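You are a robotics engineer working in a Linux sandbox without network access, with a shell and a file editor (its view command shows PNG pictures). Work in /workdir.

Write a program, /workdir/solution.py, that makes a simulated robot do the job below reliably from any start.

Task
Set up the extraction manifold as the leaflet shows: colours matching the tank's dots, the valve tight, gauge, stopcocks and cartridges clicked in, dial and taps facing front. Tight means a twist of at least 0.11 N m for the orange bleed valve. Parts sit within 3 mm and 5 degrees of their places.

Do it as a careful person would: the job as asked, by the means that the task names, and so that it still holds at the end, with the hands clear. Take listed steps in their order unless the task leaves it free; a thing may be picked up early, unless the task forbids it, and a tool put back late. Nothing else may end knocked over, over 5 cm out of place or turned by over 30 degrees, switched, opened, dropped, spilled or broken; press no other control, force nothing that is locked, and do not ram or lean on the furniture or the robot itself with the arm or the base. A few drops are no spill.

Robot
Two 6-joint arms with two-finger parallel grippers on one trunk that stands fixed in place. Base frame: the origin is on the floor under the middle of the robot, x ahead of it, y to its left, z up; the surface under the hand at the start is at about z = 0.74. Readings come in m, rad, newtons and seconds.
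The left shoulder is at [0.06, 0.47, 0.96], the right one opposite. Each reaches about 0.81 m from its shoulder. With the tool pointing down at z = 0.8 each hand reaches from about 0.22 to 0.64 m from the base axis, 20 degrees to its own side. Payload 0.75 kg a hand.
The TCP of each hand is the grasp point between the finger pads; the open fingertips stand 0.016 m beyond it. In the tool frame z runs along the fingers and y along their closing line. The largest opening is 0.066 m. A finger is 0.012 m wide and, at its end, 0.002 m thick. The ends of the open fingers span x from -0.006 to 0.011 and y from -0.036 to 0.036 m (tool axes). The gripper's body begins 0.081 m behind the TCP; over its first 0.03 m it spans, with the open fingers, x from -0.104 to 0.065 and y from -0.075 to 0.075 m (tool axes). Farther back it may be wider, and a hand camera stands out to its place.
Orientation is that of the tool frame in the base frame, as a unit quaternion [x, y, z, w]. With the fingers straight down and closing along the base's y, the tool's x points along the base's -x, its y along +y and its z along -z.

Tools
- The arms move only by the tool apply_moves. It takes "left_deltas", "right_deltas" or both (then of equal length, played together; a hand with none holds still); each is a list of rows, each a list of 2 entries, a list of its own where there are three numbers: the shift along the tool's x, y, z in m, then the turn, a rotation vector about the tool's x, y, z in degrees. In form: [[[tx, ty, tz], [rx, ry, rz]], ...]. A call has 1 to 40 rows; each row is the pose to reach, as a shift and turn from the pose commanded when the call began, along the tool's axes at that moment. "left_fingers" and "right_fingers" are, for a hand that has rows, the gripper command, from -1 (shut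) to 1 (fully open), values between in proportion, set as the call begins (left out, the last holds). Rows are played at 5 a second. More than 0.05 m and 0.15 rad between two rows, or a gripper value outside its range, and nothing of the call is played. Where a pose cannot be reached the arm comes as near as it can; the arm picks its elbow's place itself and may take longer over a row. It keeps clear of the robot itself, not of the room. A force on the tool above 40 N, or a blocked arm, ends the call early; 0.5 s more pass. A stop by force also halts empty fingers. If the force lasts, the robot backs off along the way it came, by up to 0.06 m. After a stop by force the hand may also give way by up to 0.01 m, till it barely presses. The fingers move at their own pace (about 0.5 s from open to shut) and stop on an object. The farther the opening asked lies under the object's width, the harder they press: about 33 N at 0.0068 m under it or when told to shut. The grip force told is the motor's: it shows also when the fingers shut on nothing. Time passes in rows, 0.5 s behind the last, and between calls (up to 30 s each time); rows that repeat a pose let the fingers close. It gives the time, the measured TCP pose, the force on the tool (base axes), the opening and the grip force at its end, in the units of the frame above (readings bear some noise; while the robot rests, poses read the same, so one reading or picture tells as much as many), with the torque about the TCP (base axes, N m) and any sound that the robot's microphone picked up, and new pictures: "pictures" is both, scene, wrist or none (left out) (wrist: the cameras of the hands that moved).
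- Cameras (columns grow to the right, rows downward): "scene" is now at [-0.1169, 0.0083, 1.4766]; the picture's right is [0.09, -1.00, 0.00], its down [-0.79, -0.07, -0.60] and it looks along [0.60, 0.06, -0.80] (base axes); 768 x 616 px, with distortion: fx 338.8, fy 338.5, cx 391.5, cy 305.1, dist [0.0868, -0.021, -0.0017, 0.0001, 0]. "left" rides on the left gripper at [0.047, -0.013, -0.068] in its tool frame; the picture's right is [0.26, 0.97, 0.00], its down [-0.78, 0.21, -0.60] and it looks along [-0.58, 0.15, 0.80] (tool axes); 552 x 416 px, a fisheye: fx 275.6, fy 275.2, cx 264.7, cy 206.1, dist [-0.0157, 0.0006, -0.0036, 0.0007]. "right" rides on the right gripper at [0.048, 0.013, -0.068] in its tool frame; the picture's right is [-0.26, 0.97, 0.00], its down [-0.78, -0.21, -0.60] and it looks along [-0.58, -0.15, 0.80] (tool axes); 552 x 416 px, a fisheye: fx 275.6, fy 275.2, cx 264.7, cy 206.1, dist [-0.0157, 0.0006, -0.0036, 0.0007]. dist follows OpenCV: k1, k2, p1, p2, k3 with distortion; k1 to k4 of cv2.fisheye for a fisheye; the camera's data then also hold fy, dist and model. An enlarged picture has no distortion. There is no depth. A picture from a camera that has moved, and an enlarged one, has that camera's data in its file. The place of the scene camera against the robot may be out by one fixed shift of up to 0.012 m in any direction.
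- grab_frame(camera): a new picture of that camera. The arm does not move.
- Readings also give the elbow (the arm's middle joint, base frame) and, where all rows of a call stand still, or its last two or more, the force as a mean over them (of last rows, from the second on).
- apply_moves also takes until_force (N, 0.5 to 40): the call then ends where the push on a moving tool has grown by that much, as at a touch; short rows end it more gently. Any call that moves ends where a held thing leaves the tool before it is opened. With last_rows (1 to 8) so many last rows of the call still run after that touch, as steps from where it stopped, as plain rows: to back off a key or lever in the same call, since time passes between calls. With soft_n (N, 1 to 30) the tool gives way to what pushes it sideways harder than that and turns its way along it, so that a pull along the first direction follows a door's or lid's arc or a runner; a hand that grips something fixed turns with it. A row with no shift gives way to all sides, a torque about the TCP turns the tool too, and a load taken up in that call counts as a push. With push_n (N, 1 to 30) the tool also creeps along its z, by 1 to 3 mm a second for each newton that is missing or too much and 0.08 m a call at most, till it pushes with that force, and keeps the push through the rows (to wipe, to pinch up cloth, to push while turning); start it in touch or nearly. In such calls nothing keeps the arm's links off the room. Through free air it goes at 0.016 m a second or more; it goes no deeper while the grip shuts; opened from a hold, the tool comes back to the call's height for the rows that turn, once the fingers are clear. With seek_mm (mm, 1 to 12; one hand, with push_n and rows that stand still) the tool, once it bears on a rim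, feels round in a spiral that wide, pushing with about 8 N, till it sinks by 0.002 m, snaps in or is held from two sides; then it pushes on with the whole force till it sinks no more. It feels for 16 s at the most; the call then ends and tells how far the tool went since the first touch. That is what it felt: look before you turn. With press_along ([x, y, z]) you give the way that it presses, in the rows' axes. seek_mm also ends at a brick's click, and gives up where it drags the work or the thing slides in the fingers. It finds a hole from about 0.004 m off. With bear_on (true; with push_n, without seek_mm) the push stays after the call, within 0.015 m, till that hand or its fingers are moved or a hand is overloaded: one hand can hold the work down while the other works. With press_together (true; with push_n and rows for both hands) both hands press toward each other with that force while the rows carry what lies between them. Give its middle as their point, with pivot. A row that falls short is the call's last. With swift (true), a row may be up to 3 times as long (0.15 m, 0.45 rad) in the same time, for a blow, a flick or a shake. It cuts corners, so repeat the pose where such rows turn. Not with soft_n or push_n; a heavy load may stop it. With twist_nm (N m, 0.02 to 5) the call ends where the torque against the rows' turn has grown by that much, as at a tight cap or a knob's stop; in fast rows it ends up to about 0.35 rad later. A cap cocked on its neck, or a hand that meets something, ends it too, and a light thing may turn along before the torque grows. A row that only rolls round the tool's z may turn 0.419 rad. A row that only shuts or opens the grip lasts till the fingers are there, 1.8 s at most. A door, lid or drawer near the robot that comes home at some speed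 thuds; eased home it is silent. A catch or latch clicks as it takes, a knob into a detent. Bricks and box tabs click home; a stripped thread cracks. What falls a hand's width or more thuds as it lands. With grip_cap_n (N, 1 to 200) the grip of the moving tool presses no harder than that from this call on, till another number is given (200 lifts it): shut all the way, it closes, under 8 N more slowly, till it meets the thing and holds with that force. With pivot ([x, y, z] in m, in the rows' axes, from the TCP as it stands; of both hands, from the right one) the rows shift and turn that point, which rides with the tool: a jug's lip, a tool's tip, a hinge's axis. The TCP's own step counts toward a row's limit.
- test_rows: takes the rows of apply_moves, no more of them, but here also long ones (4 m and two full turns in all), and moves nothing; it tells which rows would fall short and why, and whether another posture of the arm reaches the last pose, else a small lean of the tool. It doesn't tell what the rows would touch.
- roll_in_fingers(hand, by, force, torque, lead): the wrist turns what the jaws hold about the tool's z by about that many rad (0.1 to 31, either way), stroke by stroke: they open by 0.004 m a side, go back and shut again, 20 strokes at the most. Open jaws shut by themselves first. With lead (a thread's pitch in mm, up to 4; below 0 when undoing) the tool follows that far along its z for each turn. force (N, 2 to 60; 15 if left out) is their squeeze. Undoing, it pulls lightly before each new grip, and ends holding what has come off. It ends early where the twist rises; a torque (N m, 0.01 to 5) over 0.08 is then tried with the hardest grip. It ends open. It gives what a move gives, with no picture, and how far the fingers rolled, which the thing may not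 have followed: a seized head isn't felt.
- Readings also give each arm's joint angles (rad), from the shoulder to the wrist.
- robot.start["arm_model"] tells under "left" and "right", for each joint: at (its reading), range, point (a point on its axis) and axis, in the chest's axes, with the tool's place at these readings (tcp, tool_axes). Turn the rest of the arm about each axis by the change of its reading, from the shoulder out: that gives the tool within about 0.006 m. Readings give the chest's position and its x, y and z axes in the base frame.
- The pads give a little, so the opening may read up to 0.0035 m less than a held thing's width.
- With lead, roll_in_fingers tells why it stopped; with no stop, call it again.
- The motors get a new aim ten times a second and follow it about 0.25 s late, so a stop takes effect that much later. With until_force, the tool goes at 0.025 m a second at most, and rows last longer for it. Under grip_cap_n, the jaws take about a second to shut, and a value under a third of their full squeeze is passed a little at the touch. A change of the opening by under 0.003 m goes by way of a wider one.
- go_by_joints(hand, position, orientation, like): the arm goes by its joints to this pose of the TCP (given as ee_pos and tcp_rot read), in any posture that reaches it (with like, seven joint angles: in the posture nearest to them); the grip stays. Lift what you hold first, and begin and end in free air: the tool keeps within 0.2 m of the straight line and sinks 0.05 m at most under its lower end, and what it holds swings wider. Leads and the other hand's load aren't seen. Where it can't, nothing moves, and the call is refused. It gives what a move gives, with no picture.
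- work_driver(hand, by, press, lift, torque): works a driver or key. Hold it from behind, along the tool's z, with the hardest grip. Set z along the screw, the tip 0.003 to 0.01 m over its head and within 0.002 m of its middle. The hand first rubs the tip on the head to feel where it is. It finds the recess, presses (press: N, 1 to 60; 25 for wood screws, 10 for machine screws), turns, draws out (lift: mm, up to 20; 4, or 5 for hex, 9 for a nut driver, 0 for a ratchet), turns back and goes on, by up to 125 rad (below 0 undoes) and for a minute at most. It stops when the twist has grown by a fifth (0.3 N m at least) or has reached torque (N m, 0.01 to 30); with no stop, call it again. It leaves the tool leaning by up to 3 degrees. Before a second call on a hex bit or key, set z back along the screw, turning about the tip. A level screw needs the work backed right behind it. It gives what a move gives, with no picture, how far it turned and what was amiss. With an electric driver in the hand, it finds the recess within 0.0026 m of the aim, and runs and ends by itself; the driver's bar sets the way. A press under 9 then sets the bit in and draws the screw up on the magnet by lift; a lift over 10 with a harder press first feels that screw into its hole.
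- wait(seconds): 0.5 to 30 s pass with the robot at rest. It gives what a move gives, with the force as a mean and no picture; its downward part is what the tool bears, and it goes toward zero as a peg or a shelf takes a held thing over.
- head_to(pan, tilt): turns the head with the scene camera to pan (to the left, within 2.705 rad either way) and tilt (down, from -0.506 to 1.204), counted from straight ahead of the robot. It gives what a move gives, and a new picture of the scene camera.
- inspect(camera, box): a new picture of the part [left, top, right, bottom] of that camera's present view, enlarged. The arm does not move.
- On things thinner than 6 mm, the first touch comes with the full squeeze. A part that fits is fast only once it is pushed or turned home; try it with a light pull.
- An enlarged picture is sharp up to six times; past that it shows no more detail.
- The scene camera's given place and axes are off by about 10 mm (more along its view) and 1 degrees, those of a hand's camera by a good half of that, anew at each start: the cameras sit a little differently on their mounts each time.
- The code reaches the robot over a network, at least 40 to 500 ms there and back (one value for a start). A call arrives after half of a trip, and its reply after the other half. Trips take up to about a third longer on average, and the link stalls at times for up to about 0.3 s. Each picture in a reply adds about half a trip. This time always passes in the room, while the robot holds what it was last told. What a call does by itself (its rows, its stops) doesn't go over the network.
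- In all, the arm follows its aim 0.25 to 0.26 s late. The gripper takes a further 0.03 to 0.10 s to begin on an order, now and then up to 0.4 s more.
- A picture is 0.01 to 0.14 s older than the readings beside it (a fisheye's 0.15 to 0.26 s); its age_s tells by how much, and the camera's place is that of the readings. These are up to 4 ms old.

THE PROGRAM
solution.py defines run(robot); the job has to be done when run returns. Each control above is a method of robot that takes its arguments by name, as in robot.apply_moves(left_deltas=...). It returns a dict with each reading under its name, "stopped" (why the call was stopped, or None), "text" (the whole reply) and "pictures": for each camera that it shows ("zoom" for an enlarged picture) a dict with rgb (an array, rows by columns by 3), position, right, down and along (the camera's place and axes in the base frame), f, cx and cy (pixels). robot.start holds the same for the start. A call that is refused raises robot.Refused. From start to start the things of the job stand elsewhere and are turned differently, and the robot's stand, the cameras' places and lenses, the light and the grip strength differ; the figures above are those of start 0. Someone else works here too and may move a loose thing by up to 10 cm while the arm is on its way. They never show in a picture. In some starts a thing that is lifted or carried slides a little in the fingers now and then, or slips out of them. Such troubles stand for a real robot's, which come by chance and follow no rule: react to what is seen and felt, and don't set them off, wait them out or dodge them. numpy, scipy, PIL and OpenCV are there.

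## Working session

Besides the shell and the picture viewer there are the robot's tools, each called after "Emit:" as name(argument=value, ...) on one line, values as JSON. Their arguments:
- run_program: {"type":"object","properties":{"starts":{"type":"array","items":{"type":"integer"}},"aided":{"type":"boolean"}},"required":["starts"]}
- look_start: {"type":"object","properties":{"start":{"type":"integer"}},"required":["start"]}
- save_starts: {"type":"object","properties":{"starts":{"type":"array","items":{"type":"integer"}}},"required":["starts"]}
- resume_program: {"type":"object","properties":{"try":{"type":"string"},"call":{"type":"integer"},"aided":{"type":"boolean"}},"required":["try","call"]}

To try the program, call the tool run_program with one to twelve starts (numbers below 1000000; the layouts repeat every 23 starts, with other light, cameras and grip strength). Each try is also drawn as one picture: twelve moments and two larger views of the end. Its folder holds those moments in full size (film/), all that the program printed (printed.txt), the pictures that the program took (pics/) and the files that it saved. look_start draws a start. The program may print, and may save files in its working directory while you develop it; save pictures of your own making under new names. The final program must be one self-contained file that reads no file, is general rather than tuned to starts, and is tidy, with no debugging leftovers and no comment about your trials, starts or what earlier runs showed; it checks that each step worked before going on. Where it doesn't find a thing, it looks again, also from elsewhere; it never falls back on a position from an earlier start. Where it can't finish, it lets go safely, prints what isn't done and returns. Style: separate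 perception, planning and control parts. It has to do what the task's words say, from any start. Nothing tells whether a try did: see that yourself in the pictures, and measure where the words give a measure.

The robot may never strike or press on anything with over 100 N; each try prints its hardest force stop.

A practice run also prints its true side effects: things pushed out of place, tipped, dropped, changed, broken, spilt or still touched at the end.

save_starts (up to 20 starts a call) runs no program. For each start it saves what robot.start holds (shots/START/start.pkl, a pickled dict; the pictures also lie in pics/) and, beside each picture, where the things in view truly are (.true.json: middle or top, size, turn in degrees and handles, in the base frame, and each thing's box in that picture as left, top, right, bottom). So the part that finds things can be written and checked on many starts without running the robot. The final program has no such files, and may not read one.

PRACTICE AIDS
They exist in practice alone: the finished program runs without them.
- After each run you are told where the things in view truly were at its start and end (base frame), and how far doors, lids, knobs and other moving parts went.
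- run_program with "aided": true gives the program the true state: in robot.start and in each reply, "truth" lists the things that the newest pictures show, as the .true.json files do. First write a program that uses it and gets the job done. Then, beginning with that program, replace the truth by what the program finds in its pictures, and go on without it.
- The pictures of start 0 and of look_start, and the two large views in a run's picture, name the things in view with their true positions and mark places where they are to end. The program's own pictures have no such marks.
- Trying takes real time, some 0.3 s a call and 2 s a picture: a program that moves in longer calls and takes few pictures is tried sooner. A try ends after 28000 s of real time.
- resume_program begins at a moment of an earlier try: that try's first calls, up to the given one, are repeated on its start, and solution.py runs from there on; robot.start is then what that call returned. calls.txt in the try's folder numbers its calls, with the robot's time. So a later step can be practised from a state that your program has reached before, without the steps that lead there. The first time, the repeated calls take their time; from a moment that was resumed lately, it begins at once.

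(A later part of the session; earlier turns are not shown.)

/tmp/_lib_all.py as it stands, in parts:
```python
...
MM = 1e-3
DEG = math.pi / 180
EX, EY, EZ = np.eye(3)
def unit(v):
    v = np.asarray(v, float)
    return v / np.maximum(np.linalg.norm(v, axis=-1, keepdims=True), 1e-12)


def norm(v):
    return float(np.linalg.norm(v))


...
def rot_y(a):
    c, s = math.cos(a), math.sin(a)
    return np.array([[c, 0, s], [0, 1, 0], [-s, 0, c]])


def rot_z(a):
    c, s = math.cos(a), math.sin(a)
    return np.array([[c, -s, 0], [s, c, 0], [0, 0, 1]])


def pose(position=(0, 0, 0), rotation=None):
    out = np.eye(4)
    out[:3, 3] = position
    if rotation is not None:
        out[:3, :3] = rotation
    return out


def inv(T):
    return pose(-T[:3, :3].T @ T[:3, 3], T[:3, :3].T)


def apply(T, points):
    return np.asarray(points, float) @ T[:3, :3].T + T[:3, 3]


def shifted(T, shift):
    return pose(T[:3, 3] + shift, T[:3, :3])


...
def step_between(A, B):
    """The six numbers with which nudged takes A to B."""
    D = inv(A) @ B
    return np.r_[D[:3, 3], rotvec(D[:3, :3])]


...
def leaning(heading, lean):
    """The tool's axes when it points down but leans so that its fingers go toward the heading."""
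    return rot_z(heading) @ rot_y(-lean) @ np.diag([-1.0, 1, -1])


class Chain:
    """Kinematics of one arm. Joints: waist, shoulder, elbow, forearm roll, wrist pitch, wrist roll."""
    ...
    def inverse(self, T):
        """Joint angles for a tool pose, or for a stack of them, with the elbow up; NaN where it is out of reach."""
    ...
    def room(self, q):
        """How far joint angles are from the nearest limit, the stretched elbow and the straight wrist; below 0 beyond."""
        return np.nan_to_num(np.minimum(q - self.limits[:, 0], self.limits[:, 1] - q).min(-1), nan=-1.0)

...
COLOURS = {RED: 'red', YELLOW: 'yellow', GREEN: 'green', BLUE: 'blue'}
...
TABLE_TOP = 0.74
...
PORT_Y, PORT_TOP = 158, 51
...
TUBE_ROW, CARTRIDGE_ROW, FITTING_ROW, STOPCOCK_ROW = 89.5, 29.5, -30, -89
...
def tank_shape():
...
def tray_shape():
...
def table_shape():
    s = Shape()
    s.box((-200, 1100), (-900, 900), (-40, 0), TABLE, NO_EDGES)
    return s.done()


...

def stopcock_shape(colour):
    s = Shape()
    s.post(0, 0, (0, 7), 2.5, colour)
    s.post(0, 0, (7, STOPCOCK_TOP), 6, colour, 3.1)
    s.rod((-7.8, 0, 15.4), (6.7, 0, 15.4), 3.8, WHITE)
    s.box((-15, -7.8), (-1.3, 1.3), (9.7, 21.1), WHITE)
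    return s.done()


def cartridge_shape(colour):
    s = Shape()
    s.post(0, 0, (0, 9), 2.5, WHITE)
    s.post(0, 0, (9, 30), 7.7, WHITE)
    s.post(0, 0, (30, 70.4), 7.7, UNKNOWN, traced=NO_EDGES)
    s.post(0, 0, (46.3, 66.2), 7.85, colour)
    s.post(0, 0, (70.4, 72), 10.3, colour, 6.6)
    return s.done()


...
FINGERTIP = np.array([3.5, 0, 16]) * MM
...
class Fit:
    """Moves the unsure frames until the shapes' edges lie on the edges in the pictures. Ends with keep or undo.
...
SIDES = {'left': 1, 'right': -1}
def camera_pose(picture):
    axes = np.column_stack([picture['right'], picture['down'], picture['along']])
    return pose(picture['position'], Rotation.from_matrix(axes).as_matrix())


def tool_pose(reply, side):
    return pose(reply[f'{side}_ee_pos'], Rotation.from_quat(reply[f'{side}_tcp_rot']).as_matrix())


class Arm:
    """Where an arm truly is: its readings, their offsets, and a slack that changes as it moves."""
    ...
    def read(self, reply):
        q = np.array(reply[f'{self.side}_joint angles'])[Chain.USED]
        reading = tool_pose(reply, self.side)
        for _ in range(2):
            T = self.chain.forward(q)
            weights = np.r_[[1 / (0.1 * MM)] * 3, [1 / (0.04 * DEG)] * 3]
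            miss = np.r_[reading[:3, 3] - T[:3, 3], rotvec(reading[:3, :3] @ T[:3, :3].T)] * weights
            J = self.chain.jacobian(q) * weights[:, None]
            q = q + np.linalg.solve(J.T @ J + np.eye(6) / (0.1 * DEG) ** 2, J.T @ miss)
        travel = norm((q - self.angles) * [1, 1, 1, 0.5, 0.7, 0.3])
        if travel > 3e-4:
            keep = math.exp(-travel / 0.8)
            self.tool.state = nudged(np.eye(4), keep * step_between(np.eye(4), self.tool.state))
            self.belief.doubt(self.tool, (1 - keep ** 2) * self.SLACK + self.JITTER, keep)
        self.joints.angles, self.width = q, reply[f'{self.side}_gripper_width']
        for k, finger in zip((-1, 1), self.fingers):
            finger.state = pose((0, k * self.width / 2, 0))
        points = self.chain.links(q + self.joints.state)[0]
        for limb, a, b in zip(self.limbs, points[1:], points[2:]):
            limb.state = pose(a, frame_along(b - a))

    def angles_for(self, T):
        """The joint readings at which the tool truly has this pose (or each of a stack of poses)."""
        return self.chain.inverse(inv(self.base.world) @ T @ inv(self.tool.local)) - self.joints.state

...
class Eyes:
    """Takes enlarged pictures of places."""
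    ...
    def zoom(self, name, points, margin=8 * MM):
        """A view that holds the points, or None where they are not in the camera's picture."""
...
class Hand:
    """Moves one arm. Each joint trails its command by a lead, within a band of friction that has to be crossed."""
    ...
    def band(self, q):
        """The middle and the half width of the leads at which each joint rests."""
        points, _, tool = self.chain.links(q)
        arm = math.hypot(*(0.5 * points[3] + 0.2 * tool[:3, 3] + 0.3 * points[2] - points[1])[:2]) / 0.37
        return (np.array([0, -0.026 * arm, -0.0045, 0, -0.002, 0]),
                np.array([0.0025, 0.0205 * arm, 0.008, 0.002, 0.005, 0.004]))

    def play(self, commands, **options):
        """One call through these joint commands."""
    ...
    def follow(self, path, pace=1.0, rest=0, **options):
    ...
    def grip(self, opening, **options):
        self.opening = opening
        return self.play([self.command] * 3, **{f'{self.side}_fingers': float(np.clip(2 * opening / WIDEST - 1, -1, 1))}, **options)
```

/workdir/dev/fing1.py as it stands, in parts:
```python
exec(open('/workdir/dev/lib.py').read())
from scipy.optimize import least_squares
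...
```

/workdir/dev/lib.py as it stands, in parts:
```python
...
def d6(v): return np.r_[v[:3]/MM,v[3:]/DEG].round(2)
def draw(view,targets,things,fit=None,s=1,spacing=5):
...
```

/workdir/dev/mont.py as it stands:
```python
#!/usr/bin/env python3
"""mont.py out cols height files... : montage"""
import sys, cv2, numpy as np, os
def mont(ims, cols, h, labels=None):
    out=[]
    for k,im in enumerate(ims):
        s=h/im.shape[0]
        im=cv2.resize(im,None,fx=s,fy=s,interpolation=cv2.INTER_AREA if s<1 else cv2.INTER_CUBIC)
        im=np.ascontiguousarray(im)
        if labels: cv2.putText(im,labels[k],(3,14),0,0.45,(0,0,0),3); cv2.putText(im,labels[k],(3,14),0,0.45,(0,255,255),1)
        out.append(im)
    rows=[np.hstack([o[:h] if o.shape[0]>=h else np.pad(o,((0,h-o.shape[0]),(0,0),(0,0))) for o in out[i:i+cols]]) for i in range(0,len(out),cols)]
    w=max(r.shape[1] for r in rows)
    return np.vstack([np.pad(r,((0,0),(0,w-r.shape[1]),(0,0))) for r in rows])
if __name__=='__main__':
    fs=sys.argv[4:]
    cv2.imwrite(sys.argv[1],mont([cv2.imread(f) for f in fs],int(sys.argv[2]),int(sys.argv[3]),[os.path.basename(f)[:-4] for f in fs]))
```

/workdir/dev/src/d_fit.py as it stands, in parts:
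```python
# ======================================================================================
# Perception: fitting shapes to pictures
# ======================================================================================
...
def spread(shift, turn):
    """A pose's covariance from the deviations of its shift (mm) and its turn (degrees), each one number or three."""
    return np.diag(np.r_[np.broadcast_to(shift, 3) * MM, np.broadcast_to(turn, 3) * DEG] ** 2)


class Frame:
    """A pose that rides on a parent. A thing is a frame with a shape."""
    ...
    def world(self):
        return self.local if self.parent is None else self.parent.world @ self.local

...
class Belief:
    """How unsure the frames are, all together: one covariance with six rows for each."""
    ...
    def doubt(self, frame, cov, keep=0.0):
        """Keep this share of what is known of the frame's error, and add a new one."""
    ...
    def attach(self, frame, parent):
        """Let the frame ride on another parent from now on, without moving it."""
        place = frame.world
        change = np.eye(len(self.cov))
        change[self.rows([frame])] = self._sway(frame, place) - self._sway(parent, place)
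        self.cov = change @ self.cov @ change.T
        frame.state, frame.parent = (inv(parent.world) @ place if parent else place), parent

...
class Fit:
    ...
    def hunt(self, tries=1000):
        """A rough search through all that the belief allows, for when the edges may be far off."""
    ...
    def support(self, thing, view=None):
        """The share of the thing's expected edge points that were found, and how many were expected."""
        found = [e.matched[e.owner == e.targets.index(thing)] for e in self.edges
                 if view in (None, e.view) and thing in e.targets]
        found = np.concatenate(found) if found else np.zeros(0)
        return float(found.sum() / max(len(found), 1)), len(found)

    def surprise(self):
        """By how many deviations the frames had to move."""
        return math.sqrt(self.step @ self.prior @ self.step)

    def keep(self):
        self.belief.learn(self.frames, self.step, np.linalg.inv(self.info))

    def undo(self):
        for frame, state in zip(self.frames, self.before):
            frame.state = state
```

```bash
cd /workdir; cat > dev/x2.py <<'E'
exec(open('/workdir/dev/lib.py').read())
class Link:
    def __init__(s,robot): s.robot=robot; s.arms=[]; s.reply=robot.start; s.truth=robot.start.get('truth'); s.n=0; s.trace=[]
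    def call(s,name,**kw):
        r=getattr(s.robot,name)(**kw); s.reply=r; s.n+=1
        for a in s.arms:
            if a.side+'_ee_pos' in r: a.read(r)
        if r.get('truth'): s.truth=r['truth']
        return r
MAKE={'rack':rack_shape,'lid':lid_shape,'tube':tube_shape,'stopcock':stopcock_shape,'cartridge':cartridge_shape,'gauge':gauge_shape,'valve':valve_shape}
def log(*a):
    with open('log.txt','a') as f: print(*a,file=f)
class X:
    def __init__(s,robot,state=None):
        s.link=Link(robot); s.shots=0; s.views=[]
        if state:
            d=pickle.load(open(state,'rb')); s.__dict__.update(d)
        else:
            s.b=Belief(); s.arms={h:Arm(h,robot.start,s.b) for h in SIDES}
            s.cam=Frame(camera_pose(robot.start['pictures']['scene'])); s.b.doubt(s.cam,spread((7,7,12),0.7)); s.T={}
        s.link.arms=list(s.arms.values())
        s.h={h:Hand(s.link,a) for h,a in s.arms.items()}
        if state:
            for h in s.h: s.h[h].command=d['cmd'][h]; s.h[h].opening=d['opn'][h]
        else: s.lenses=dict(robot.start['pictures'])
        s.eyes=Eyes.__new__(Eyes); s.eyes.link=s.link; s.eyes.cameras={'scene':s.cam,**{h:a.camera for h,a in s.arms.items()}}; s.eyes.lenses=s.lenses
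    def dump(s,name):
        import dill_like
        dill_like.dump(dict(b=s.b,arms=s.arms,cam=s.cam,T=s.T,lenses=s.lenses,cmd={h:x.command for h,x in s.h.items()},opn={h:x.opening for h,x in s.h.items()}),name)
        log('DUMP',name,'call',s.link.n)
    def things(s): return list(s.T.values())+[f for a in s.arms.values() for f in a.body]
    def add(s,name,shape,T,cov): f=Frame(T,None,shape); f.name=name; s.T[name]=f; s.b.doubt(f,cov); return f
    def from_truth(s):
        for t in s.link.truth:
            w=t['name'].split(); kind=w[-1]; col={v:k for k,v in COLOURS.items()}.get(w[0]); sh=MAKE[kind](col)
            name=kind if col is None else w[0]+' '+kind
            R=rot_z((t['yaw']+90)*DEG)@rot_y(-t['tilt']*DEG*(t['tilt']>20))
            s.add(name,sh,pose(np.array(t['centre'])-R@sh.middle,R),spread(1.5,(1,1,1.5) if t['tilt']==0 else 4))
        c=np.mean([s.T[n+' tube'].world[:3,3] for n in COLOURS.values()],0); R=s.T['red tube'].world[:3,:3]
        o=c-R@[TUBE_ROW*MM,0,0]; o[2]=0.75
        s.add('tray',tray_shape(),pose(o,R),spread((2,2,.2),(.1,.1,1)))
        s.add('table',table_shape(),pose([0,0,TABLE_TOP]),spread(.01,.01))
        s.add('tank',tank_shape(),pose([o[0]+0.02,o[1]+0.325,TABLE_TOP]),spread((10,10,.2),(.1,.1,3)))
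    def study(s,targets,cams,aim=None,margin=8*MM,tag='',keep=True):
        targets=[s.T[t] if isinstance(t,str) else t for t in targets]
        if aim is None: aim=np.vstack([apply(t.world,t.shape.hull) for t in targets])
        sight=[]
        for c in cams:
            v=s.eyes.zoom(c,aim,margin)
            if v: sight.append((v,targets+(s.arms[c].fingers if c!='scene' else [])))
        t0=time.time(); f=Fit(s.b,sight,s.things()).hunt().run()
        for v,tg in sight:
            cv2.imwrite('v%03d_%s.jpg'%(s.shots,tag.replace(' ','_')),draw(v,tg,s.things(),f)); s.shots+=1
            s.views.append(dict(image=(v.image*255).round().astype(np.uint8),f=v.f,centre=v.centre,cam=v.camera.world,things={n:t.world for n,t in s.T.items()},targets=[getattr(t,'name',None) for t in tg],tag=tag,body={h:[b.world for b in a.body] for h,a in s.arms.items()}))
        log('study',s.shots-1,tag,cams,'sup',[(getattr(t,'name','f'),'%.2f/%d'%f.support(t)) for t in sight[-1][1]],'surprise %.1f'%f.surprise(),'%.1fs'%(time.time()-t0))
        f.keep() if keep else f.undo()
        return f
    def go(s,h,T,**kw):
        q=s.arms[h].angles_for(T); assert s.arms[h].chain.room(q)>0,(h,q); return s.h[h].follow([q],**kw)
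    def line(s,h,T,**kw):
        Q=s.h[h].line(T); assert (s.arms[h].chain.room(Q)>0).all(),Q; return s.h[h].follow(list(Q),**kw)
    def settle(s,h,Tf,n=5,tol=0.4*MM):
        e=[]
        for i in range(n+1):
            T=Tf() if callable(Tf) else Tf; a=s.arms[h]
            d=step_between(a.tool.world,T); e.append('%.1f/%.2f'%(norm(d[:3])/MM,norm(d[3:])/DEG))
            if i==n or (norm(d[:3])<tol and norm(d[3:])<0.4*DEG): break
            q0=a.angles; c0=s.h[h].command; s.h[h].follow([a.angles_for(T)])
            s.link.trace.append((h,q0,c0,a.angles,s.h[h].command))
        log('settle',h,e)
    def look(s,h,p,dist,heading,lean):
        R=leaning(heading,lean); C=s.arms[h].camera.local
        s.go(h,pose(np.array(p)-R@(C[:3,3]+unit([-0.12,0,1])*dist),R),rest=1)
    def park(s,h): s.go(h,pose([0.27,0.42*SIDES[h],1.03],leaning(0,0.15)))
    def grasp_pose(s,heading,lean,height,depth):
        R=leaning(heading,lean); return pose(np.array([0,0,height*MM])-R@(FINGERTIP-[0,0,depth*MM]),R)
    def say(s,tag,h):
        r=s.link.reply; log(tag,'stop',r['stopped'],'F',r.get(h+'_ft_force'),'w',r.get(h+'_gripper_width'),'g',r.get(h+'_grasp_force'),'tq',r.get(h+'_wrist_torque'),'|',[l for l in r['text'].split('\n') if not re.match(r'(left|right)_|t:|chest|head|truth',l)][:4])
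    def save(s): pickle.dump((s.views,s.link.trace),open('views.pkl','wb'))
import re
E
cat > dev/dill_like.py <<'E'
import pickle
def dump(o,name): pickle.dump(o,open(name,'wb'))
E
cat > solution.py <<'E'
import sys; sys.path.insert(0,'/workdir/dev')
from x2 import *
def run(robot):
    x=X(robot)
    try: go(x,robot)
    finally: x.save()
def go(x,robot):
    x.park('left'); x.park('right'); x.link.call('grab_frame',camera='scene'); x.from_truth()
    T=x.T; small=[n for n in T if n not in('table','tank','tray','rack','lid','blue cartridge')]
    x.study(['tray']+small,['scene'],tag='tray'); x.study(['tank'],['scene'],tag='tank'); x.study(['rack'],['scene'],tag='rack'); x.study(['lid'],['scene'],tag='lid')
    c=T['tank'].world[:3,3]
    for h,s in SIDES.items():
        for dy,dist,hd,ln in ((0.05,0.25,-0.6,0.5),(0.09,0.2,0.2,0.3),(0.1,0.22,-1.4,0.3)):
            x.look(h,c+[0,s*dy,0.09],dist,s*hd,ln); x.study(['tank'],[h],tag='cal')
            a=x.arms[h]; log(h,(a.joints.state/DEG).round(2),d6(step_between(np.eye(4),a.base.local)),d6(step_between(np.eye(4),a.tool.local)))
        x.park(h)
    x.dump('/workdir/dev/s0_cal.pkl')
    h='right'; g=T['gauge']; a=x.arms[h]; H=x.h[h]
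    G=x.grasp_pose(0,0.15,39,4)
    up=lambda d:(lambda:shifted(g.world@G,EZ*d))
    x.go(h,up(0.08)()); x.line(h,up(0.035)()); x.settle(h,up(0.035),2)
    x.study([g,'tray'],[h],aim=apply(g.world,g.shape.hull),margin=0.02,tag='pre')
    x.settle(h,up(0.03)); x.line(h,up(0)()); x.settle(h,up(0))
    x.study([g,'tray'],[h],aim=apply(g.world,g.shape.hull),margin=0.02,tag='at')
    H.grip(0); x.say('grip',h); H.grip(0); x.say('grip',h)
    x.b.attach(g,a.tool); x.b.doubt(g,spread(1.5,2),1.0)
    x.line(h,shifted(a.tool.world,EZ*0.09),rest=1); x.say('lift',h)
    log('inhand before',d6(step_between(inv(G),g.local)))
    x.study([g],[h,'scene'],tag='held'); log('inhand',d6(step_between(inv(G),g.local)))
    site=lambda d:(lambda:T['tank'].world@pose([0,-PORT_Y*MM,PORT_TOP*MM+d])@inv(g.local))
    x.go(h,site(0.06)()); x.line(h,site(0.012)()); x.settle(h,site(0.008),3)
    aim=lambda:np.vstack([apply(g.world,g.shape.hull),apply(T['tank'].world,[[0,-PORT_Y*MM,0.035]])])
    x.study([g,'tank'],[h,'scene'],aim=aim(),margin=0.012,tag='over'); x.settle(h,site(0.004))
    x.study([g,'tank'],[h,'scene'],aim=aim(),margin=0.012,tag='over'); x.settle(h,site(0.003))
    x.dump('/workdir/dev/s0_gauge.pkl')
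    for d in (1,-1,-3,-5,-7,-9,-11,-13,-15,-18):
        Tt=site(d*MM)(); q=a.angles_for(Tt)
        if d==1: H.follow([q],rest=2); lead=H.command-q
        else: H.play([q+lead]*3)
        x.say('d=%d at %s'%(d,d6(step_between(T['tank'].world@pose([0,-PORT_Y*MM,PORT_TOP*MM]),g.world))),h)
    x.study([g,'tank'],[h,'scene'],aim=aim(),margin=0.012,tag='in'); log(d6(step_between(T['tank'].world@pose([0,-PORT_Y*MM,PORT_TOP*MM]),g.world)))
    H.grip(0.06); x.b.attach(g,None); x.line(h,shifted(a.tool.world,EZ*0.06))
    x.study([g,'tank'],[h,'scene'],aim=aim(),margin=0.012,tag='out'); log(d6(step_between(T['tank'].world@pose([0,-PORT_Y*MM,PORT_TOP*MM]),g.world)))
E
```

```text
(no output)
```

Emit:
run_program(starts=[0], aided=true)

```text
start 0: the program ran to its end; ended at 91 s after 78 calls; force stops 0; side effects: none; picture: runs/008_start0/film.png
truly, at the start (base frame, m): white tube rack middle [0.387, 0.41, 0.794], turned -91.0 degrees; cream manifold lid middle [0.624, 0.205, 0.764], turned -85.0 degrees; red collection tube middle [0.551, -0.299, 0.787], turned -94.0 degrees; yellow collection tube middle [0.558, -0.192, 0.787], turned -94.0 degrees; green collection tube middle [0.547, -0.353, 0.787], turned -94.0 degrees; blue collection tube middle [0.554, -0.245, 0.787], turned -94.0 degrees; red stopcock middle [0.376, -0.234, 0.766], turned -94.0 degrees; red extraction cartridge middle [0.487, -0.349, 0.786], turned -94.0 degrees; yellow stopcock middle [0.369, -0.342, 0.766], turned -94.0 degrees; yellow extraction cartridge middle [0.491, -0.295, 0.786], turned -94.0 degrees; green stopcock middle [0.379, -0.18, 0.766], turned -94.0 degrees; green extraction cartridge middle [0.494, -0.242, 0.786], turned -94.0 degrees;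 blue stopcock middle [0.394, -0.292, 0.765], turned 147.0 degrees; blue extraction cartridge middle [0.515, -0.201, 0.759], turned -57.0 degrees; vacuum gauge middle [0.43, -0.319, 0.78], turned -94.0 degrees; orange bleed valve middle [0.437, -0.211, 0.765], turned -94.0 degrees
truly, at the end (base frame, m): white tube rack middle [0.387, 0.41, 0.794], turned -91.0 degrees; cream manifold lid middle [0.624, 0.205, 0.764], turned -85.0 degrees; red collection tube middle [0.551, -0.299, 0.787], turned -94.0 degrees; yellow collection tube middle [0.558, -0.192, 0.787], turned -94.0 degrees; green collection tube middle [0.547, -0.353, 0.787], turned -94.0 degrees; blue collection tube middle [0.554, -0.245, 0.787], turned -94.0 degrees; red stopcock middle [0.376, -0.234, 0.766], turned -94.0 degrees; red extraction cartridge middle [0.487, -0.349, 0.786], turned -94.0 degrees; yellow stopcock middle [0.369, -0.342, 0.766], turned -94.0 degrees; yellow extraction cartridge middle [0.491, -0.295, 0.786], turned -94.0 degrees; green stopcock middle [0.379, -0.18, 0.766], turned -94.0 degrees; green extraction cartridge middle [0.494, -0.242, 0.786], turned -94.0 degrees; blue stopcock middle [0.394, -0.292, 0.765], turned 147.0 degrees; blue extraction cartridge middle [0.515, -0.201, 0.759], turned -57.0 degrees; vacuum gauge middle [0.607, -0.082, 0.75], turned -98.0 degrees; orange bleed valve middle [0.437, -0.211, 0.765], turned -94.0 degrees
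```

```bash
cd /workdir/runs/008_start0; cut -c1-260 log.txt; python ../../dev/mont.py /tmp/m.png 5 330 v0{00,01,04,07}* v01*.jpg
```

```text
study 0 tray ['scene'] sup [('tray', '0.82/253'), ('red tube', '0.39/28'), ('yellow tube', '0.43/28'), ('green tube', '0.39/28'), ('blue tube', '0.39/28'), ('red stopcock', '1.00/34'), ('red cartridge', '0.96/46'), ('yellow stopcock', '1.00/36'), ('yellow cart
study 1 tank ['scene'] sup [('tank', '0.88/482')] surprise 5.4 0.4s
study 2 rack ['scene'] sup [('rack', '0.91/141')] surprise 1.4 0.2s
study 3 lid ['scene'] sup [('lid', '0.91/222')] surprise 1.6 0.2s
study 4 cal ['left'] sup [('tank', '0.93/270'), ('f', '0.67/30'), ('f', '0.57/21')] surprise 4.3 0.4s
left [-0.31 -1.3   0.81  2.69 -0.52 -0.68] [-1.67  3.   -0.27 -0.08 -0.03  0.02] [ 0.2   0.11 -0.1   0.08 -0.05  0.01]
study 5 cal ['left'] sup [('tank', '0.96/254'), ('f', '0.61/23'), ('f', '0.84/19')] surprise 4.1 0.2s
left [ 0.03 -1.14  1.43  2.46 -1.75 -0.24] [-0.68  3.95  2.33 -0.07 -0.01  0.01] [ 0.57 -1.6   0.08 -0.04 -0.01  0.03]
study 6 cal ['left'] sup [('tank', '0.77/344'), ('f', '0.71/35'), ('f', '0.72/25')] surprise 6.4 0.3s
left [-0.8  -0.42  0.54  2.88 -1.29 -0.9 ] [-2.98  3.15  3.21 -0.03 -0.08  0.04] [ 2.74 -0.31 -1.96  0.17 -0.12  0.04]
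study 7 cal ['right'] sup [('tank', '0.92/278'), ('f', '0.59/22'), ('f', '0.83/29')] surprise 2.0 0.4s
right [ 0.17 -0.07  0.28  0.08 -1.17  1.41] [-1.   -0.46 -0.7   0.01 -0.02 -0.01] [ 0.09  0.01  0.    0.01 -0.04  0.01]
study 8 cal ['right'] sup [('tank', '0.90/239'), ('f', '1.00/18'), ('f', '0.64/22')] surprise 1.1 0.1s
right [ 0.19 -0.02  0.21  0.19 -1.31  1.22] [-1.15 -1.01 -0.85  0.02 -0.03 -0.01] [ 0.31  0.06 -0.02 -0.06 -0.08 -0.05]
study 9 cal ['right'] sup [('tank', '0.81/332'), ('f', '0.58/19'), ('f', '0.94/32')] surprise 1.1 0.4s
right [ 0.09 -0.05  0.22  0.35 -1.32  1.06] [-1.26 -0.92 -1.02  0.01 -0.04 -0.01] [ 0.    0.15 -0.38  0.   -0.07  0.01]
DUMP /workdir/dev/s0_cal.pkl call 21
settle right ['8.1/1.26', '6.2/1.01', '5.9/0.93']
study 10 pre ['right'] sup [('gauge', '0.63/131'), ('tray', '0.81/62'), ('f', '1.00/27'), ('f', '1.00/17')] surprise 1.9 0.2s
settle right ['11.3/1.53', '7.8/1.07', '5.6/1.15', '7.0/1.01', '7.0/1.17', '5.4/0.93']
settle right ['9.5/1.39', '8.6/1.34', '8.3/1.34', '7.7/1.25', '7.4/1.19', '7.3/1.14']
study 11 at ['right'] sup [('gauge', '0.60/122'), ('tray', '0.79/104'), ('f', '1.00/40'), ('f', '1.00/34')] surprise 1.8 0.2s
grip stop None F [-2.7, -1.5, 5.4] w 0.0402 g 33.3 tq [0.02, 0.2, -0.02] | ["right joints allow a turn about the tool's z of: [2.443, -3.491]"]
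grip stop None F [-3.0, -0.9, 6.1] w 0.0402 g 32.3 tq [0.0, 0.13, -0.06] | ["right joints allow a turn about the tool's z of: [2.443, -3.491]"]
lift stop None F [0.0, 0.4, -9.2] w 0.0402 g 33.3 tq [0.1, -0.38, 0.02] | ["right joints allow a turn about the tool's z of: [2.443, -3.491]"]
inhand before [-2.41 -3.92 -5.95 -0.68  0.85  0.09]
study 13 held ['right', 'scene'] sup [('gauge', '0.63/204')] surprise 3.1 0.6s
inhand [-2.26 -4.73 -5.11 -7.1   0.87 -0.66]
settle right ['15.2/1.05', '9.3/0.81', '6.5/0.78', '4.3/0.55']
study 15 over ['right', 'scene'] sup [('gauge', '0.57/193'), ('tank', '0.83/340')] surprise 3.1 0.4s
settle right ['8.7/0.90', '7.4/0.67', '6.3/0.64', '6.3/0.65', '6.4/0.65', '6.3/0.65']
study 17 over ['right', 'scene'] sup [('gauge', '0.59/193'), ('tank', '0.83/334')] surprise 1.6 0.3s
settle right ['7.3/0.73', '7.5/0.85', '7.3/0.85', '7.1/0.81', '7.1/0.81', '7.2/0.82']
DUMP /workdir/dev/s0_gauge.pkl call 62
d=1 at [ 1.51  2.44  7.73  0.68 -0.08 -0.1 ] stop None F [-5.8, -5.6, 1.7] w 0.0402 g 32.4 tq [-0.21, 0.3, -0.01] | ["right joints allow a turn about the tool's z of: [2.269, -3.665]"]
d=-1 at [ 1.91  2.96  6.64  0.8  -0.18 -0.2 ] stop None F [-2.8, -2.9, 3.3] w 0.0402 g 32.5 tq [-0.19, 0.37, -0.02] | ["right joints allow a turn about the tool's z of: [2.269, -3.665]"]
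d=-3 at [ 2.91  2.94  4.51  0.55 -0.53 -0.14] stop None F [-0.3, -1.2, 4.0] w 0.0402 g 32.7 tq [-0.22, 0.28, 0.03] | ["right joints allow a turn about the tool's z of: [2.269, -3.665]"]
d=-5 at [ 2.69  3.34  2.59  0.45 -0.53 -0.14] stop None F [-0.1, -0.9, 3.4] w 0.0402 g 32.9 tq [-0.21, 0.34, 0.0] | ["right joints allow a turn about the tool's z of: [2.269, -3.665]"]
d=-7 at [ 3.1   3.65  1.61  0.55 -0.63 -0.14] stop None F [2.7, 1.9, 3.8] w 0.0402 g 32.9 tq [-0.23, 0.33, 0.0] | ["right joints allow a turn about the tool's z of: [2.269, -3.665]"]
d=-9 at [ 3.29  3.75  0.51  0.56 -0.76 -0.14] stop None F [3.4, 1.7, 7.3] w 0.0402 g 33.2 tq [-0.25, 0.37, -0.04] | ["right joints allow a turn about the tool's z of: [2.269, -3.665]"]
d=-11 at [ 4.2   4.97  0.43  0.8  -0.99 -0.14] stop None F [3.0, 2.1, 8.9] w 0.0402 g 32.6 tq [-0.28, 0.4, -0.01] | ["right joints allow a turn about the tool's z of: [2.269, -3.665]"]
d=-13 at [ 4.83  5.67  0.56  1.01 -1.13 -0.03] stop None F [4.7, 3.0, 10.1] w 0.0401 g 33.2 tq [-0.28, 0.4, 0.04] | ["right joints allow a turn about the tool's z of: [2.269, -3.665]"]
d=-15 at [ 5.04  5.78  0.56  1.   -1.23 -0.03] stop None F [-1.4, -1.2, 10.6] w 0.0401 g 33.0 tq [-0.29, 0.36, -0.01] | ["right joints allow a turn about the tool's z of: [2.269, -3.665]"]
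d=-18 at [ 6.25  6.72  0.19  1.24 -1.55 -0.14] stop None F [5.2, 3.7, 13.1] w 0.0401 g 33.1 tq [-0.24, 0.41, -0.04] | ["right joints allow a turn about the tool's z of: [2.269, -3.665]"]
study 19 in ['right', 'scene'] sup [('gauge', '0.53/192'), ('tank', '0.81/339')] surprise 3.1 0.3s
[ 6.17  6.24  0.75  1.18 -1.23 -0.18]
study 21 out ['right', 'scene'] sup [('gauge', '0.00/220'), ('tank', '0.80/340')] surprise 1.9 0.5s
[ 6.58  6.46  0.65  1.25 -1.34 -0.21]
```

View /tmp/m.png

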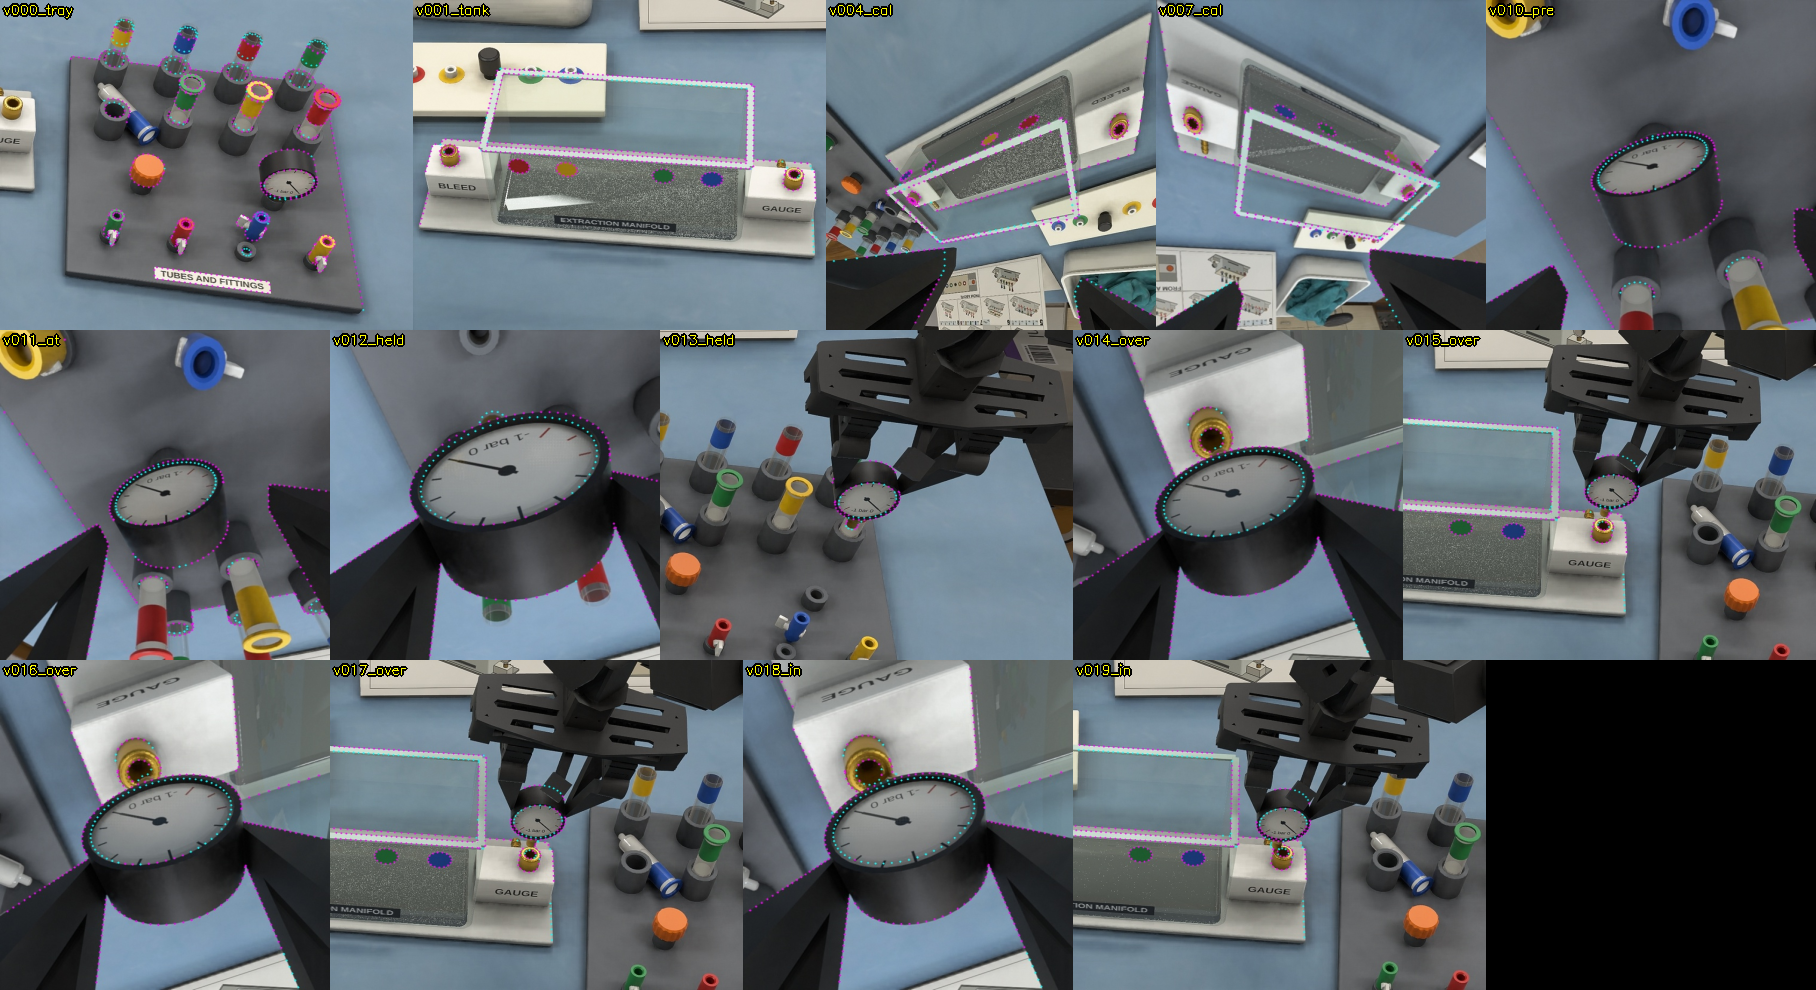

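```bash
cd /workdir; python - <<'E'
exec(open('/workdir/dev/lib.py').read())
V,tr=pickle.load(open('runs/008_start0/views.pkl','rb'))
for h,q0,c0,q1,c1 in tr: print(q1.round(2),'dcmd',((c1-c0)*1000).round(0),'dq',((q1-q0)*1000).round(0),'lead',((c1-q1)*1000).round(0))
D=pickle.load(open('runs/006_start0/fric.pkl','rb'))
for c,r in D[:52:2]:
    q=np.array(r['right_joint angles'])[Chain.USED]; print(q.round(3),((c-q)*1000).round(0),r['right_ft_force'])
E
head -30 runs/008_start0/calls.txt | cut -c1-200
```

```text
[ 0.42  0.3   1.96 -0.1   0.76  0.54] dcmd [-5. -0.  0. -0. 10.  0.] dq [-0.  4.  1. -0. -0.  4.] lead [ -4.   9.   4. -13.   6.  11.]
[ 0.42  0.3   1.96 -0.1   0.76  0.54] dcmd [ 0. -0.  0. -0. -0.  0.] dq [ 1.  0.  0. -2.  0.  4.] lead [ -4.   9.   3. -10.   5.   7.]
[ 0.42  0.32  1.94 -0.09  0.76  0.52] dcmd [ -3.  20. -25.  17.  -2. -27.] dq [ -3.  19. -13.  13.   1. -20.] lead [-4. 10. -9. -7.  2. -0.]
[ 0.42  0.32  1.95 -0.09  0.76  0.52] dcmd [ -0.  -0.  16.  -4. -10.   8.] dq [-1.  1.  7.  2. -9. -2.] lead [ -3.   9.   1. -12.   1.  10.]
[ 0.42  0.32  1.94 -0.09  0.76  0.52] dcmd [ -0.  -0. -16.  -0.  10.   0.] dq [ 1.  1. -7. -0.  9.  2.] lead [ -3.   8.  -9. -12.   3.   8.]
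[ 0.42  0.32  1.94 -0.09  0.76  0.52] dcmd [ -0.  -0.  16.  -0. -10.   0.] dq [-1.  0.  0.  1. -3. -1.] lead [ -2.   8.   7. -13.  -4.   9.]
[ 0.42  0.32  1.95 -0.09  0.76  0.52] dcmd [ 5. -0.  0. -0. 10.  0.] dq [ 2. -0.  5. -0. -0.  2.] lead [  1.   8.   2. -12.   6.   7.]
[ 0.42  0.38  1.96 -0.09  0.68  0.54] dcmd [-0. -0.  0. -0.  0.  0.] dq [-0.  3. -0.  1. -1. -1.] lead [ -4.  10.   8. -20.  -7.   9.]
[ 0.42  0.38  1.96 -0.09  0.68  0.54] dcmd [-0. -0.  0. -0.  0.  0.] dq [-0. -0.  1. -0. -1. -0.] lead [ -4.  10.   7. -20.  -6.   9.]
[ 0.42  0.38  1.96 -0.09  0.68  0.53] dcmd [-0. -0.  0. -0. 10.  0.] dq [-2. -0.  1. -2.  0. -1.] lead [ -2.  10.   6. -19.   3.  10.]
[ 0.42  0.38  1.96 -0.09  0.68  0.53] dcmd [ 0. -0.  0. -0.  0.  0.] dq [-1.  1. -0.  1.  1. -1.] lead [ -2.  10.   6. -20.   2.  11.]
[ 0.42  0.38  1.96 -0.09  0.68  0.53] dcmd [  5.  -0.   0.  -0. -10.   0.] dq [ 1.  0.  1. -0. -1. -0.] lead [  2.  10.   6. -19.  -7.  11.]
[ 0.72  0.71  1.15 -0.02  1.08  0.71] dcmd [ -4.   5.   5.  -0. -10.  -8.] dq [-2.  9.  4. -2. -9. -1.] lead [ -1.   0.  19.  -3. -16.  -6.]
[ 0.72  0.71  1.16 -0.02  1.07  0.71] dcmd [ 5. -0.  0. -0. -0.  0.] dq [ -0.  -0.  10.   0. -10.  -2.] lead [ 4.  1.  9. -3. -6. -4.]
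[ 0.72  0.71  1.16 -0.02  1.07  0.7 ] dcmd [ 0. -0.  0. -0. 10.  0.] dq [ 1.  1.  5.  2. -1. -4.] lead [ 3.  0.  4. -5.  5.  0.]
[ 0.72  0.72  1.16 -0.03  1.07  0.71] dcmd [  4.   7.   3.  -9. -17.  18.] dq [ 1.  2.  1. -5. -0. 11.] lead [  6.   5.   5. -10. -11.   8.]
[ 0.72  0.72  1.16 -0.03  1.07  0.71] dcmd [-0. -0.  0.  0. -0. -0.] dq [ 0.  2. -0.  1. -0. -0.] lead [  6.   4.   5. -11. -11.   8.]
[ 0.72  0.72  1.16 -0.03  1.07  0.71] dcmd [-0. -0.  0.  0. -0. -0.] dq [ 0.  0. -1.  0.  0.  0.] lead [  6.   3.   6. -11. -12.   8.]
[ 0.72  0.72  1.16 -0.03  1.07  0.71] dcmd [-0. -0.  0.  0. -0. -0.] dq [ 0.  0. -1.  0.  0.  0.] lead [  6.   3.   7. -11. -12.   8.]
[ 0.72  0.72  1.16 -0.03  1.07  0.71] dcmd [-0. -0.  0.  0. -0. -0.] dq [ 0.  1. -1. -0.  0.  0.] lead [  5.   2.   8. -11. -12.   7.]
[ 0.72  0.72  1.16 -0.03  1.06  0.72] dcmd [ 1.  0.  4. -2. -4.  0.] dq [ 1. -0.  1. -1. -5.  1.] lead [  5.   2.  11. -12. -11.   7.]
[ 0.72  0.72  1.16 -0.03  1.06  0.72] dcmd [-0. -0.  0.  0. -0. -0.] dq [ 0.  0.  0. -0. -0.  0.] lead [  5.   2.  10. -12. -11.   6.]
[ 0.72  0.72  1.16 -0.03  1.06  0.71] dcmd [-0. -0.  0.  0. -0. -0.] dq [-0.  0.  0.  0. -0. -2.] lead [  5.   2.  10. -12. -11.   8.]
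[ 0.72  0.72  1.16 -0.03  1.06  0.71] dcmd [-0. -0.  0.  0. -0. -0.] dq [-0.  0.  0. -0. -0.  0.] lead [  5.   2.  10. -12. -10.   8.]
[ 0.72  0.72  1.16 -0.03  1.06  0.71] dcmd [0. 0. 0. 0. 0. 0.] dq [ 0.  0. -1.  0.  0.  0.] lead [  5.   1.  11. -12. -11.   8.]
[0.803 0.267 1.613 0.005 0.775 0.003] [-2. -4. -1. -1. -2. -1.] [-0.1, 1.7, 4.9]
[0.805 0.283 1.613 0.017 0.782 0.003] [  1.  -5. -11.  -5.   0.   6.] [-8.2, -8.1, 0.3]
[0.808 0.297 1.604 0.017 0.791 0.009] [  3.  -5. -13.   2.   1.   7.] [-9.5, -11.1, -2.3]
[0.815 0.311 1.59  0.024 0.803 0.021] [  1.  -5. -10.   2.  -2.   3.] [-10.4, -10.0, -2.3]
[0.819 0.325 1.581 0.03  0.812 0.024] [  1.  -4. -12.   3.  -1.   7.] [-8.4, -10.6, -2.0]
[0.82  0.337 1.569 0.045 0.824 0.03 ] [  5.  -2. -11.  -5.  -3.   8.] [-8.3, -8.2, -0.9]
[0.827 0.353 1.566 0.049 0.826 0.035] [  3.  -3. -18.  -1.   4.  10.] [-9.5, -11.8, -2.2]
[0.833 0.361 1.555 0.047 0.833 0.049] [ -1.  -4. -13.   4.   2.  -0.] [-7.1, -9.5, -1.6]
[0.833 0.363 1.553 0.047 0.833 0.051] [ -1.  -6. -11.   4.   2.  -2.] [-5.0, -8.5, 0.6]
[0.829 0.363 1.553 0.038 0.831 0.049] [ -1. -21.  -0.   6.  -6.  -7.] [2.6, 3.1, 1.2]
[0.822 0.363 1.555 0.042 0.829 0.033] [  1. -35.   9.  -5. -13.   1.] [4.5, 5.1, -0.3]
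[0.819 0.361 1.569 0.033 0.817 0.03 ] [ -1. -47.   6.  -3. -11.  -3.] [10.7, 12.6, -2.2]
[0.813 0.344 1.583 0.026 0.803 0.019] [  0. -45.   2.  -4.  -6.   1.] [10.7, 12.2, -0.3]
[0.812 0.332 1.593 0.01  0.792 0.019] [ -4. -47.   3.   5.  -5.  -6.] [10.4, 10.5, -1.2]
[0.806 0.316 1.604 0.012 0.785 0.007] [ -2. -46.   3.  -4.  -8.  -1.] [10.1, 11.4, -1.3]
[0.803 0.304 1.613 0.    0.777 0.003] [ -4. -48.   5.   1.  -9.  -5.] [10.2, 10.8, -0.8]
[ 0.801  0.302  1.614 -0.002  0.777  0.003] [ -2. -46.   4.   3.  -9.  -5.] [9.0, 8.9, -2.5]
[0.801 0.302 1.614 0.003 0.775 0.002] [  0. -39.  -2.   1.  -2.   0.] [7.0, 7.8, -0.7]
[ 0.801  0.3    1.614  0.019  0.778 -0.003] [  5. -22. -12.  -7.   4.  12.] [-5.1, -4.0, -4.3]
[0.806 0.3   1.604 0.016 0.791 0.016] [  5.  -8. -13.   3.   1.   0.] [-8.3, -9.6, -2.4]
[0.812 0.312 1.59  0.023 0.801 0.019] [  4.  -6. -10.   3.   0.   5.] [-9.0, -10.2, -2.8]
[0.817 0.332 1.574 0.035 0.813 0.024] [  3. -11.  -5.  -2.  -2.   7.] [-9.1, -10.6, -1.3]
[0.824 0.346 1.562 0.04  0.826 0.035] [  1. -11.  -4.   0.  -5.   3.] [-9.5, -10.9, -2.5]
[0.826 0.358 1.557 0.049 0.826 0.04 ] [ 4. -8. -9. -1.  4.  5.] [-6.8, -9.9, -1.4]
[0.829 0.367 1.548 0.051 0.836 0.042] [  3. -10.  -6.   0.  -1.   7.] [-8.1, -8.7, -1.3]
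[0.829 0.368 1.546 0.051 0.838 0.042] [  3. -11.  -4.   0.  -3.   7.] [-7.1, -6.8, 0.1]
1 3.1 s apply_moves
2 5.1 s apply_moves
3 5.3 s grab_frame
4 5.5 s inspect
5 6.6 s inspect
6 7.2 s inspect
7 7.6 s inspect
8 10.6 s apply_moves
9 10.8 s inspect
10 13.4 s apply_moves
11 13.6 s inspect
12 17.3 s apply_moves
13 17.4 s inspect
14 20.8 s apply_moves
15 24.3 s apply_moves
16 24.4 s inspect
17 27.1 s apply_moves
18 27.3 s inspect
19 30.9 s apply_moves
20 31.1 s inspect
21 34.6 s apply_moves
22 36.7 s apply_moves
23 38.4 s apply_moves
24 39.2 s apply_moves
25 40.1 s apply_moves
26 40.2 s inspect
27 41.3 s apply_moves
28 42.2 s apply_moves
29 43.0 s apply_moves
30 43.9 s apply_moves
```

```bash
cd /workdir; cat > solution.py <<'E'
import sys; sys.path.insert(0,'/workdir/dev')
from x2 import *
def run(robot):
    x=X(robot); D=[]; rng=np.random.default_rng(1)
    try:
        for h,p,hd,ln in (('right',[0.48,-0.1,0.92],0.5,0.15),('right',[0.40,-0.33,0.90],0,0.1),('left',[0.50,0.12,0.95],-0.6,0.45)):
            for o in SIDES:
                if o!=h: x.link.call('go_by_joints',hand=o,position=[0.27,0.42*SIDES[o],1.03],orientation=list(Rotation.from_matrix(leaning(0,.15)).as_quat()))
            T=pose(p,leaning(hd,ln)); a=x.arms[h]; H=x.h[h]
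            x.link.call('go_by_joints',hand=h,position=p,orientation=list(Rotation.from_matrix(T[:3,:3]).as_quat()))
            H.command=a.chain.inverse(T); q0=H.command.copy()
            for i in range(70):
                mid,half=H.band(a.angles); c=H.command.copy(); m=rng.random(6)<0.55
                want=a.angles+mid+rng.choice([-1,1],6)*(half*rng.uniform(0.5,1.2,6)+rng.uniform(0,1,6)**2*0.008)+0.1*(q0-a.angles)
                c[m]=want[m]; qa=a.angles; ca=H.command
                r=H.play([c]*(1 if i%2 else 2))
                D.append((h,p[0],qa,ca,a.angles,c,np.array(r[h+'_joint angles'])[Chain.USED],tool_pose(r,h),r[h+'_ft_force'],r['t']))
    finally: pickle.dump(D,open('fric.pkl','wb'))
E
```

```text
(no output)
```

Emit:
run_program(starts=[0,1])

```text
start 0: the program ran to its end; ended at 211 s after 216 calls; force stops 0; side effects: none; picture: runs/009_start0/film.png
truly, at the start (base frame, m): white tube rack middle [0.387, 0.41, 0.794], turned -91.0 degrees; cream manifold lid middle [0.624, 0.205, 0.764], turned -85.0 degrees; red collection tube middle [0.551, -0.299, 0.787], turned -94.0 degrees; yellow collection tube middle [0.558, -0.192, 0.787], turned -94.0 degrees; green collection tube middle [0.547, -0.353, 0.787], turned -94.0 degrees; blue collection tube middle [0.554, -0.245, 0.787], turned -94.0 degrees; red stopcock middle [0.376, -0.234, 0.766], turned -94.0 degrees; red extraction cartridge middle [0.487, -0.349, 0.786], turned -94.0 degrees; yellow stopcock middle [0.369, -0.342, 0.766], turned -94.0 degrees; yellow extraction cartridge middle [0.491, -0.295, 0.786], turned -94.0 degrees; green stopcock middle [0.379, -0.18, 0.766], turned -94.0 degrees; green extraction cartridge middle [0.494,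 -0.242, 0.786], turned -94.0 degrees; blue stopcock middle [0.394, -0.292, 0.765], turned 147.0 degrees; blue extraction cartridge middle [0.515, -0.201, 0.759], turned -57.0 degrees; vacuum gauge middle [0.43, -0.319, 0.78], turned -94.0 degrees; orange bleed valve middle [0.437, -0.211, 0.765], turned -94.0 degrees
truly, at the end (base frame, m): white tube rack middle [0.387, 0.41, 0.794], turned -91.0 degrees; cream manifold lid middle [0.624, 0.205, 0.764], turned -85.0 degrees; red collection tube middle [0.551, -0.299, 0.787], turned -94.0 degrees; yellow collection tube middle [0.558, -0.192, 0.787], turned -94.0 degrees; green collection tube middle [0.547, -0.353, 0.787], turned -94.0 degrees; blue collection tube middle [0.554, -0.245, 0.787], turned -94.0 degrees; red stopcock middle [0.376, -0.234, 0.766], turned -94.0 degrees; red extraction cartridge middle [0.487, -0.349, 0.786], turned -94.0 degrees; yellow stopcock middle [0.369, -0.342, 0.766], turned -94.0 degrees; yellow extraction cartridge middle [0.491, -0.295, 0.786], turned -94.0 degrees; green stopcock middle [0.379, -0.18, 0.766], turned -94.0 degrees; green extraction cartridge middle [0.494, -0.242, 0.786], turned -94.0 degrees; blue stopcock middle [0.394, -0.292, 0.765], turned 147.0 degrees; blue extraction cartridge middle [0.515, -0.201, 0.759], turned -57.0 degrees; vacuum gauge middle [0.43, -0.319, 0.78], turned -94.0 degrees; orange bleed valve middle [0.437, -0.211, 0.765], turned -94.0 degrees

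start 1: the program ran to its end; ended at 255 s after 216 calls; force stops 0; side effects: none; picture: runs/009_start1/film.png
truly, at the start (base frame, m): white tube rack middle [0.417, 0.304, 0.794], turned 88.0 degrees; cream manifold lid middle [0.644, 0.28, 0.769], turned -91.0 degrees; red collection tube middle [0.583, -0.447, 0.787], turned -90.0 degrees; yellow collection tube middle [0.583, -0.339, 0.787], turned -90.0 degrees; green collection tube middle [0.583, -0.501, 0.787], turned -90.0 degrees; blue collection tube middle [0.583, -0.393, 0.787], turned -90.0 degrees; red stopcock middle [0.398, -0.408, 0.765], turned -76.0 degrees; red extraction cartridge middle [0.523, -0.501, 0.786], turned -90.0 degrees; yellow stopcock middle [0.394, -0.497, 0.765], turned 140.0 degrees; yellow extraction cartridge middle [0.523, -0.447, 0.786], turned -90.0 degrees; green stopcock middle [0.404, -0.339, 0.766], turned -90.0 degrees; green extraction cartridge middle [0.523, -0.393, 0.786], turned -90.0 degrees; blue stopcock middle [0.394, -0.453, 0.765], turned 33.0 degrees; blue extraction cartridge middle [0.523, -0.339, 0.786], turned -90.0 degrees; vacuum gauge middle [0.464, -0.474, 0.78], turned -90.0 degrees; orange bleed valve middle [0.464, -0.366, 0.765], turned -90.0 degrees
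truly, at the end (base frame, m): white tube rack middle [0.417, 0.304, 0.794], turned 88.0 degrees; cream manifold lid middle [0.644, 0.28, 0.769], turned -91.0 degrees; red collection tube middle [0.583, -0.447, 0.787], turned -90.0 degrees; yellow collection tube middle [0.583, -0.339, 0.787], turned -90.0 degrees; green collection tube middle [0.583, -0.501, 0.787], turned -90.0 degrees; blue collection tube middle [0.583, -0.393, 0.787], turned -90.0 degrees; red stopcock middle [0.398, -0.408, 0.765], turned -76.0 degrees; red extraction cartridge middle [0.523, -0.501, 0.786], turned -90.0 degrees; yellow stopcock middle [0.394, -0.497, 0.765], turned 140.0 degrees; yellow extraction cartridge middle [0.523, -0.447, 0.786], turned -90.0 degrees; green stopcock middle [0.404, -0.339, 0.766], turned -90.0 degrees; green extraction cartridge middle [0.523, -0.393, 0.786], turned -90.0 degrees; blue stopcock middle [0.394, -0.453, 0.765], turned 33.0 degrees; blue extraction cartridge middle [0.523, -0.339, 0.786], turned -90.0 degrees; vacuum gauge middle [0.464, -0.474, 0.78], turned -90.0 degrees; orange bleed valve middle [0.464, -0.366, 0.765], turned -90.0 degrees
```

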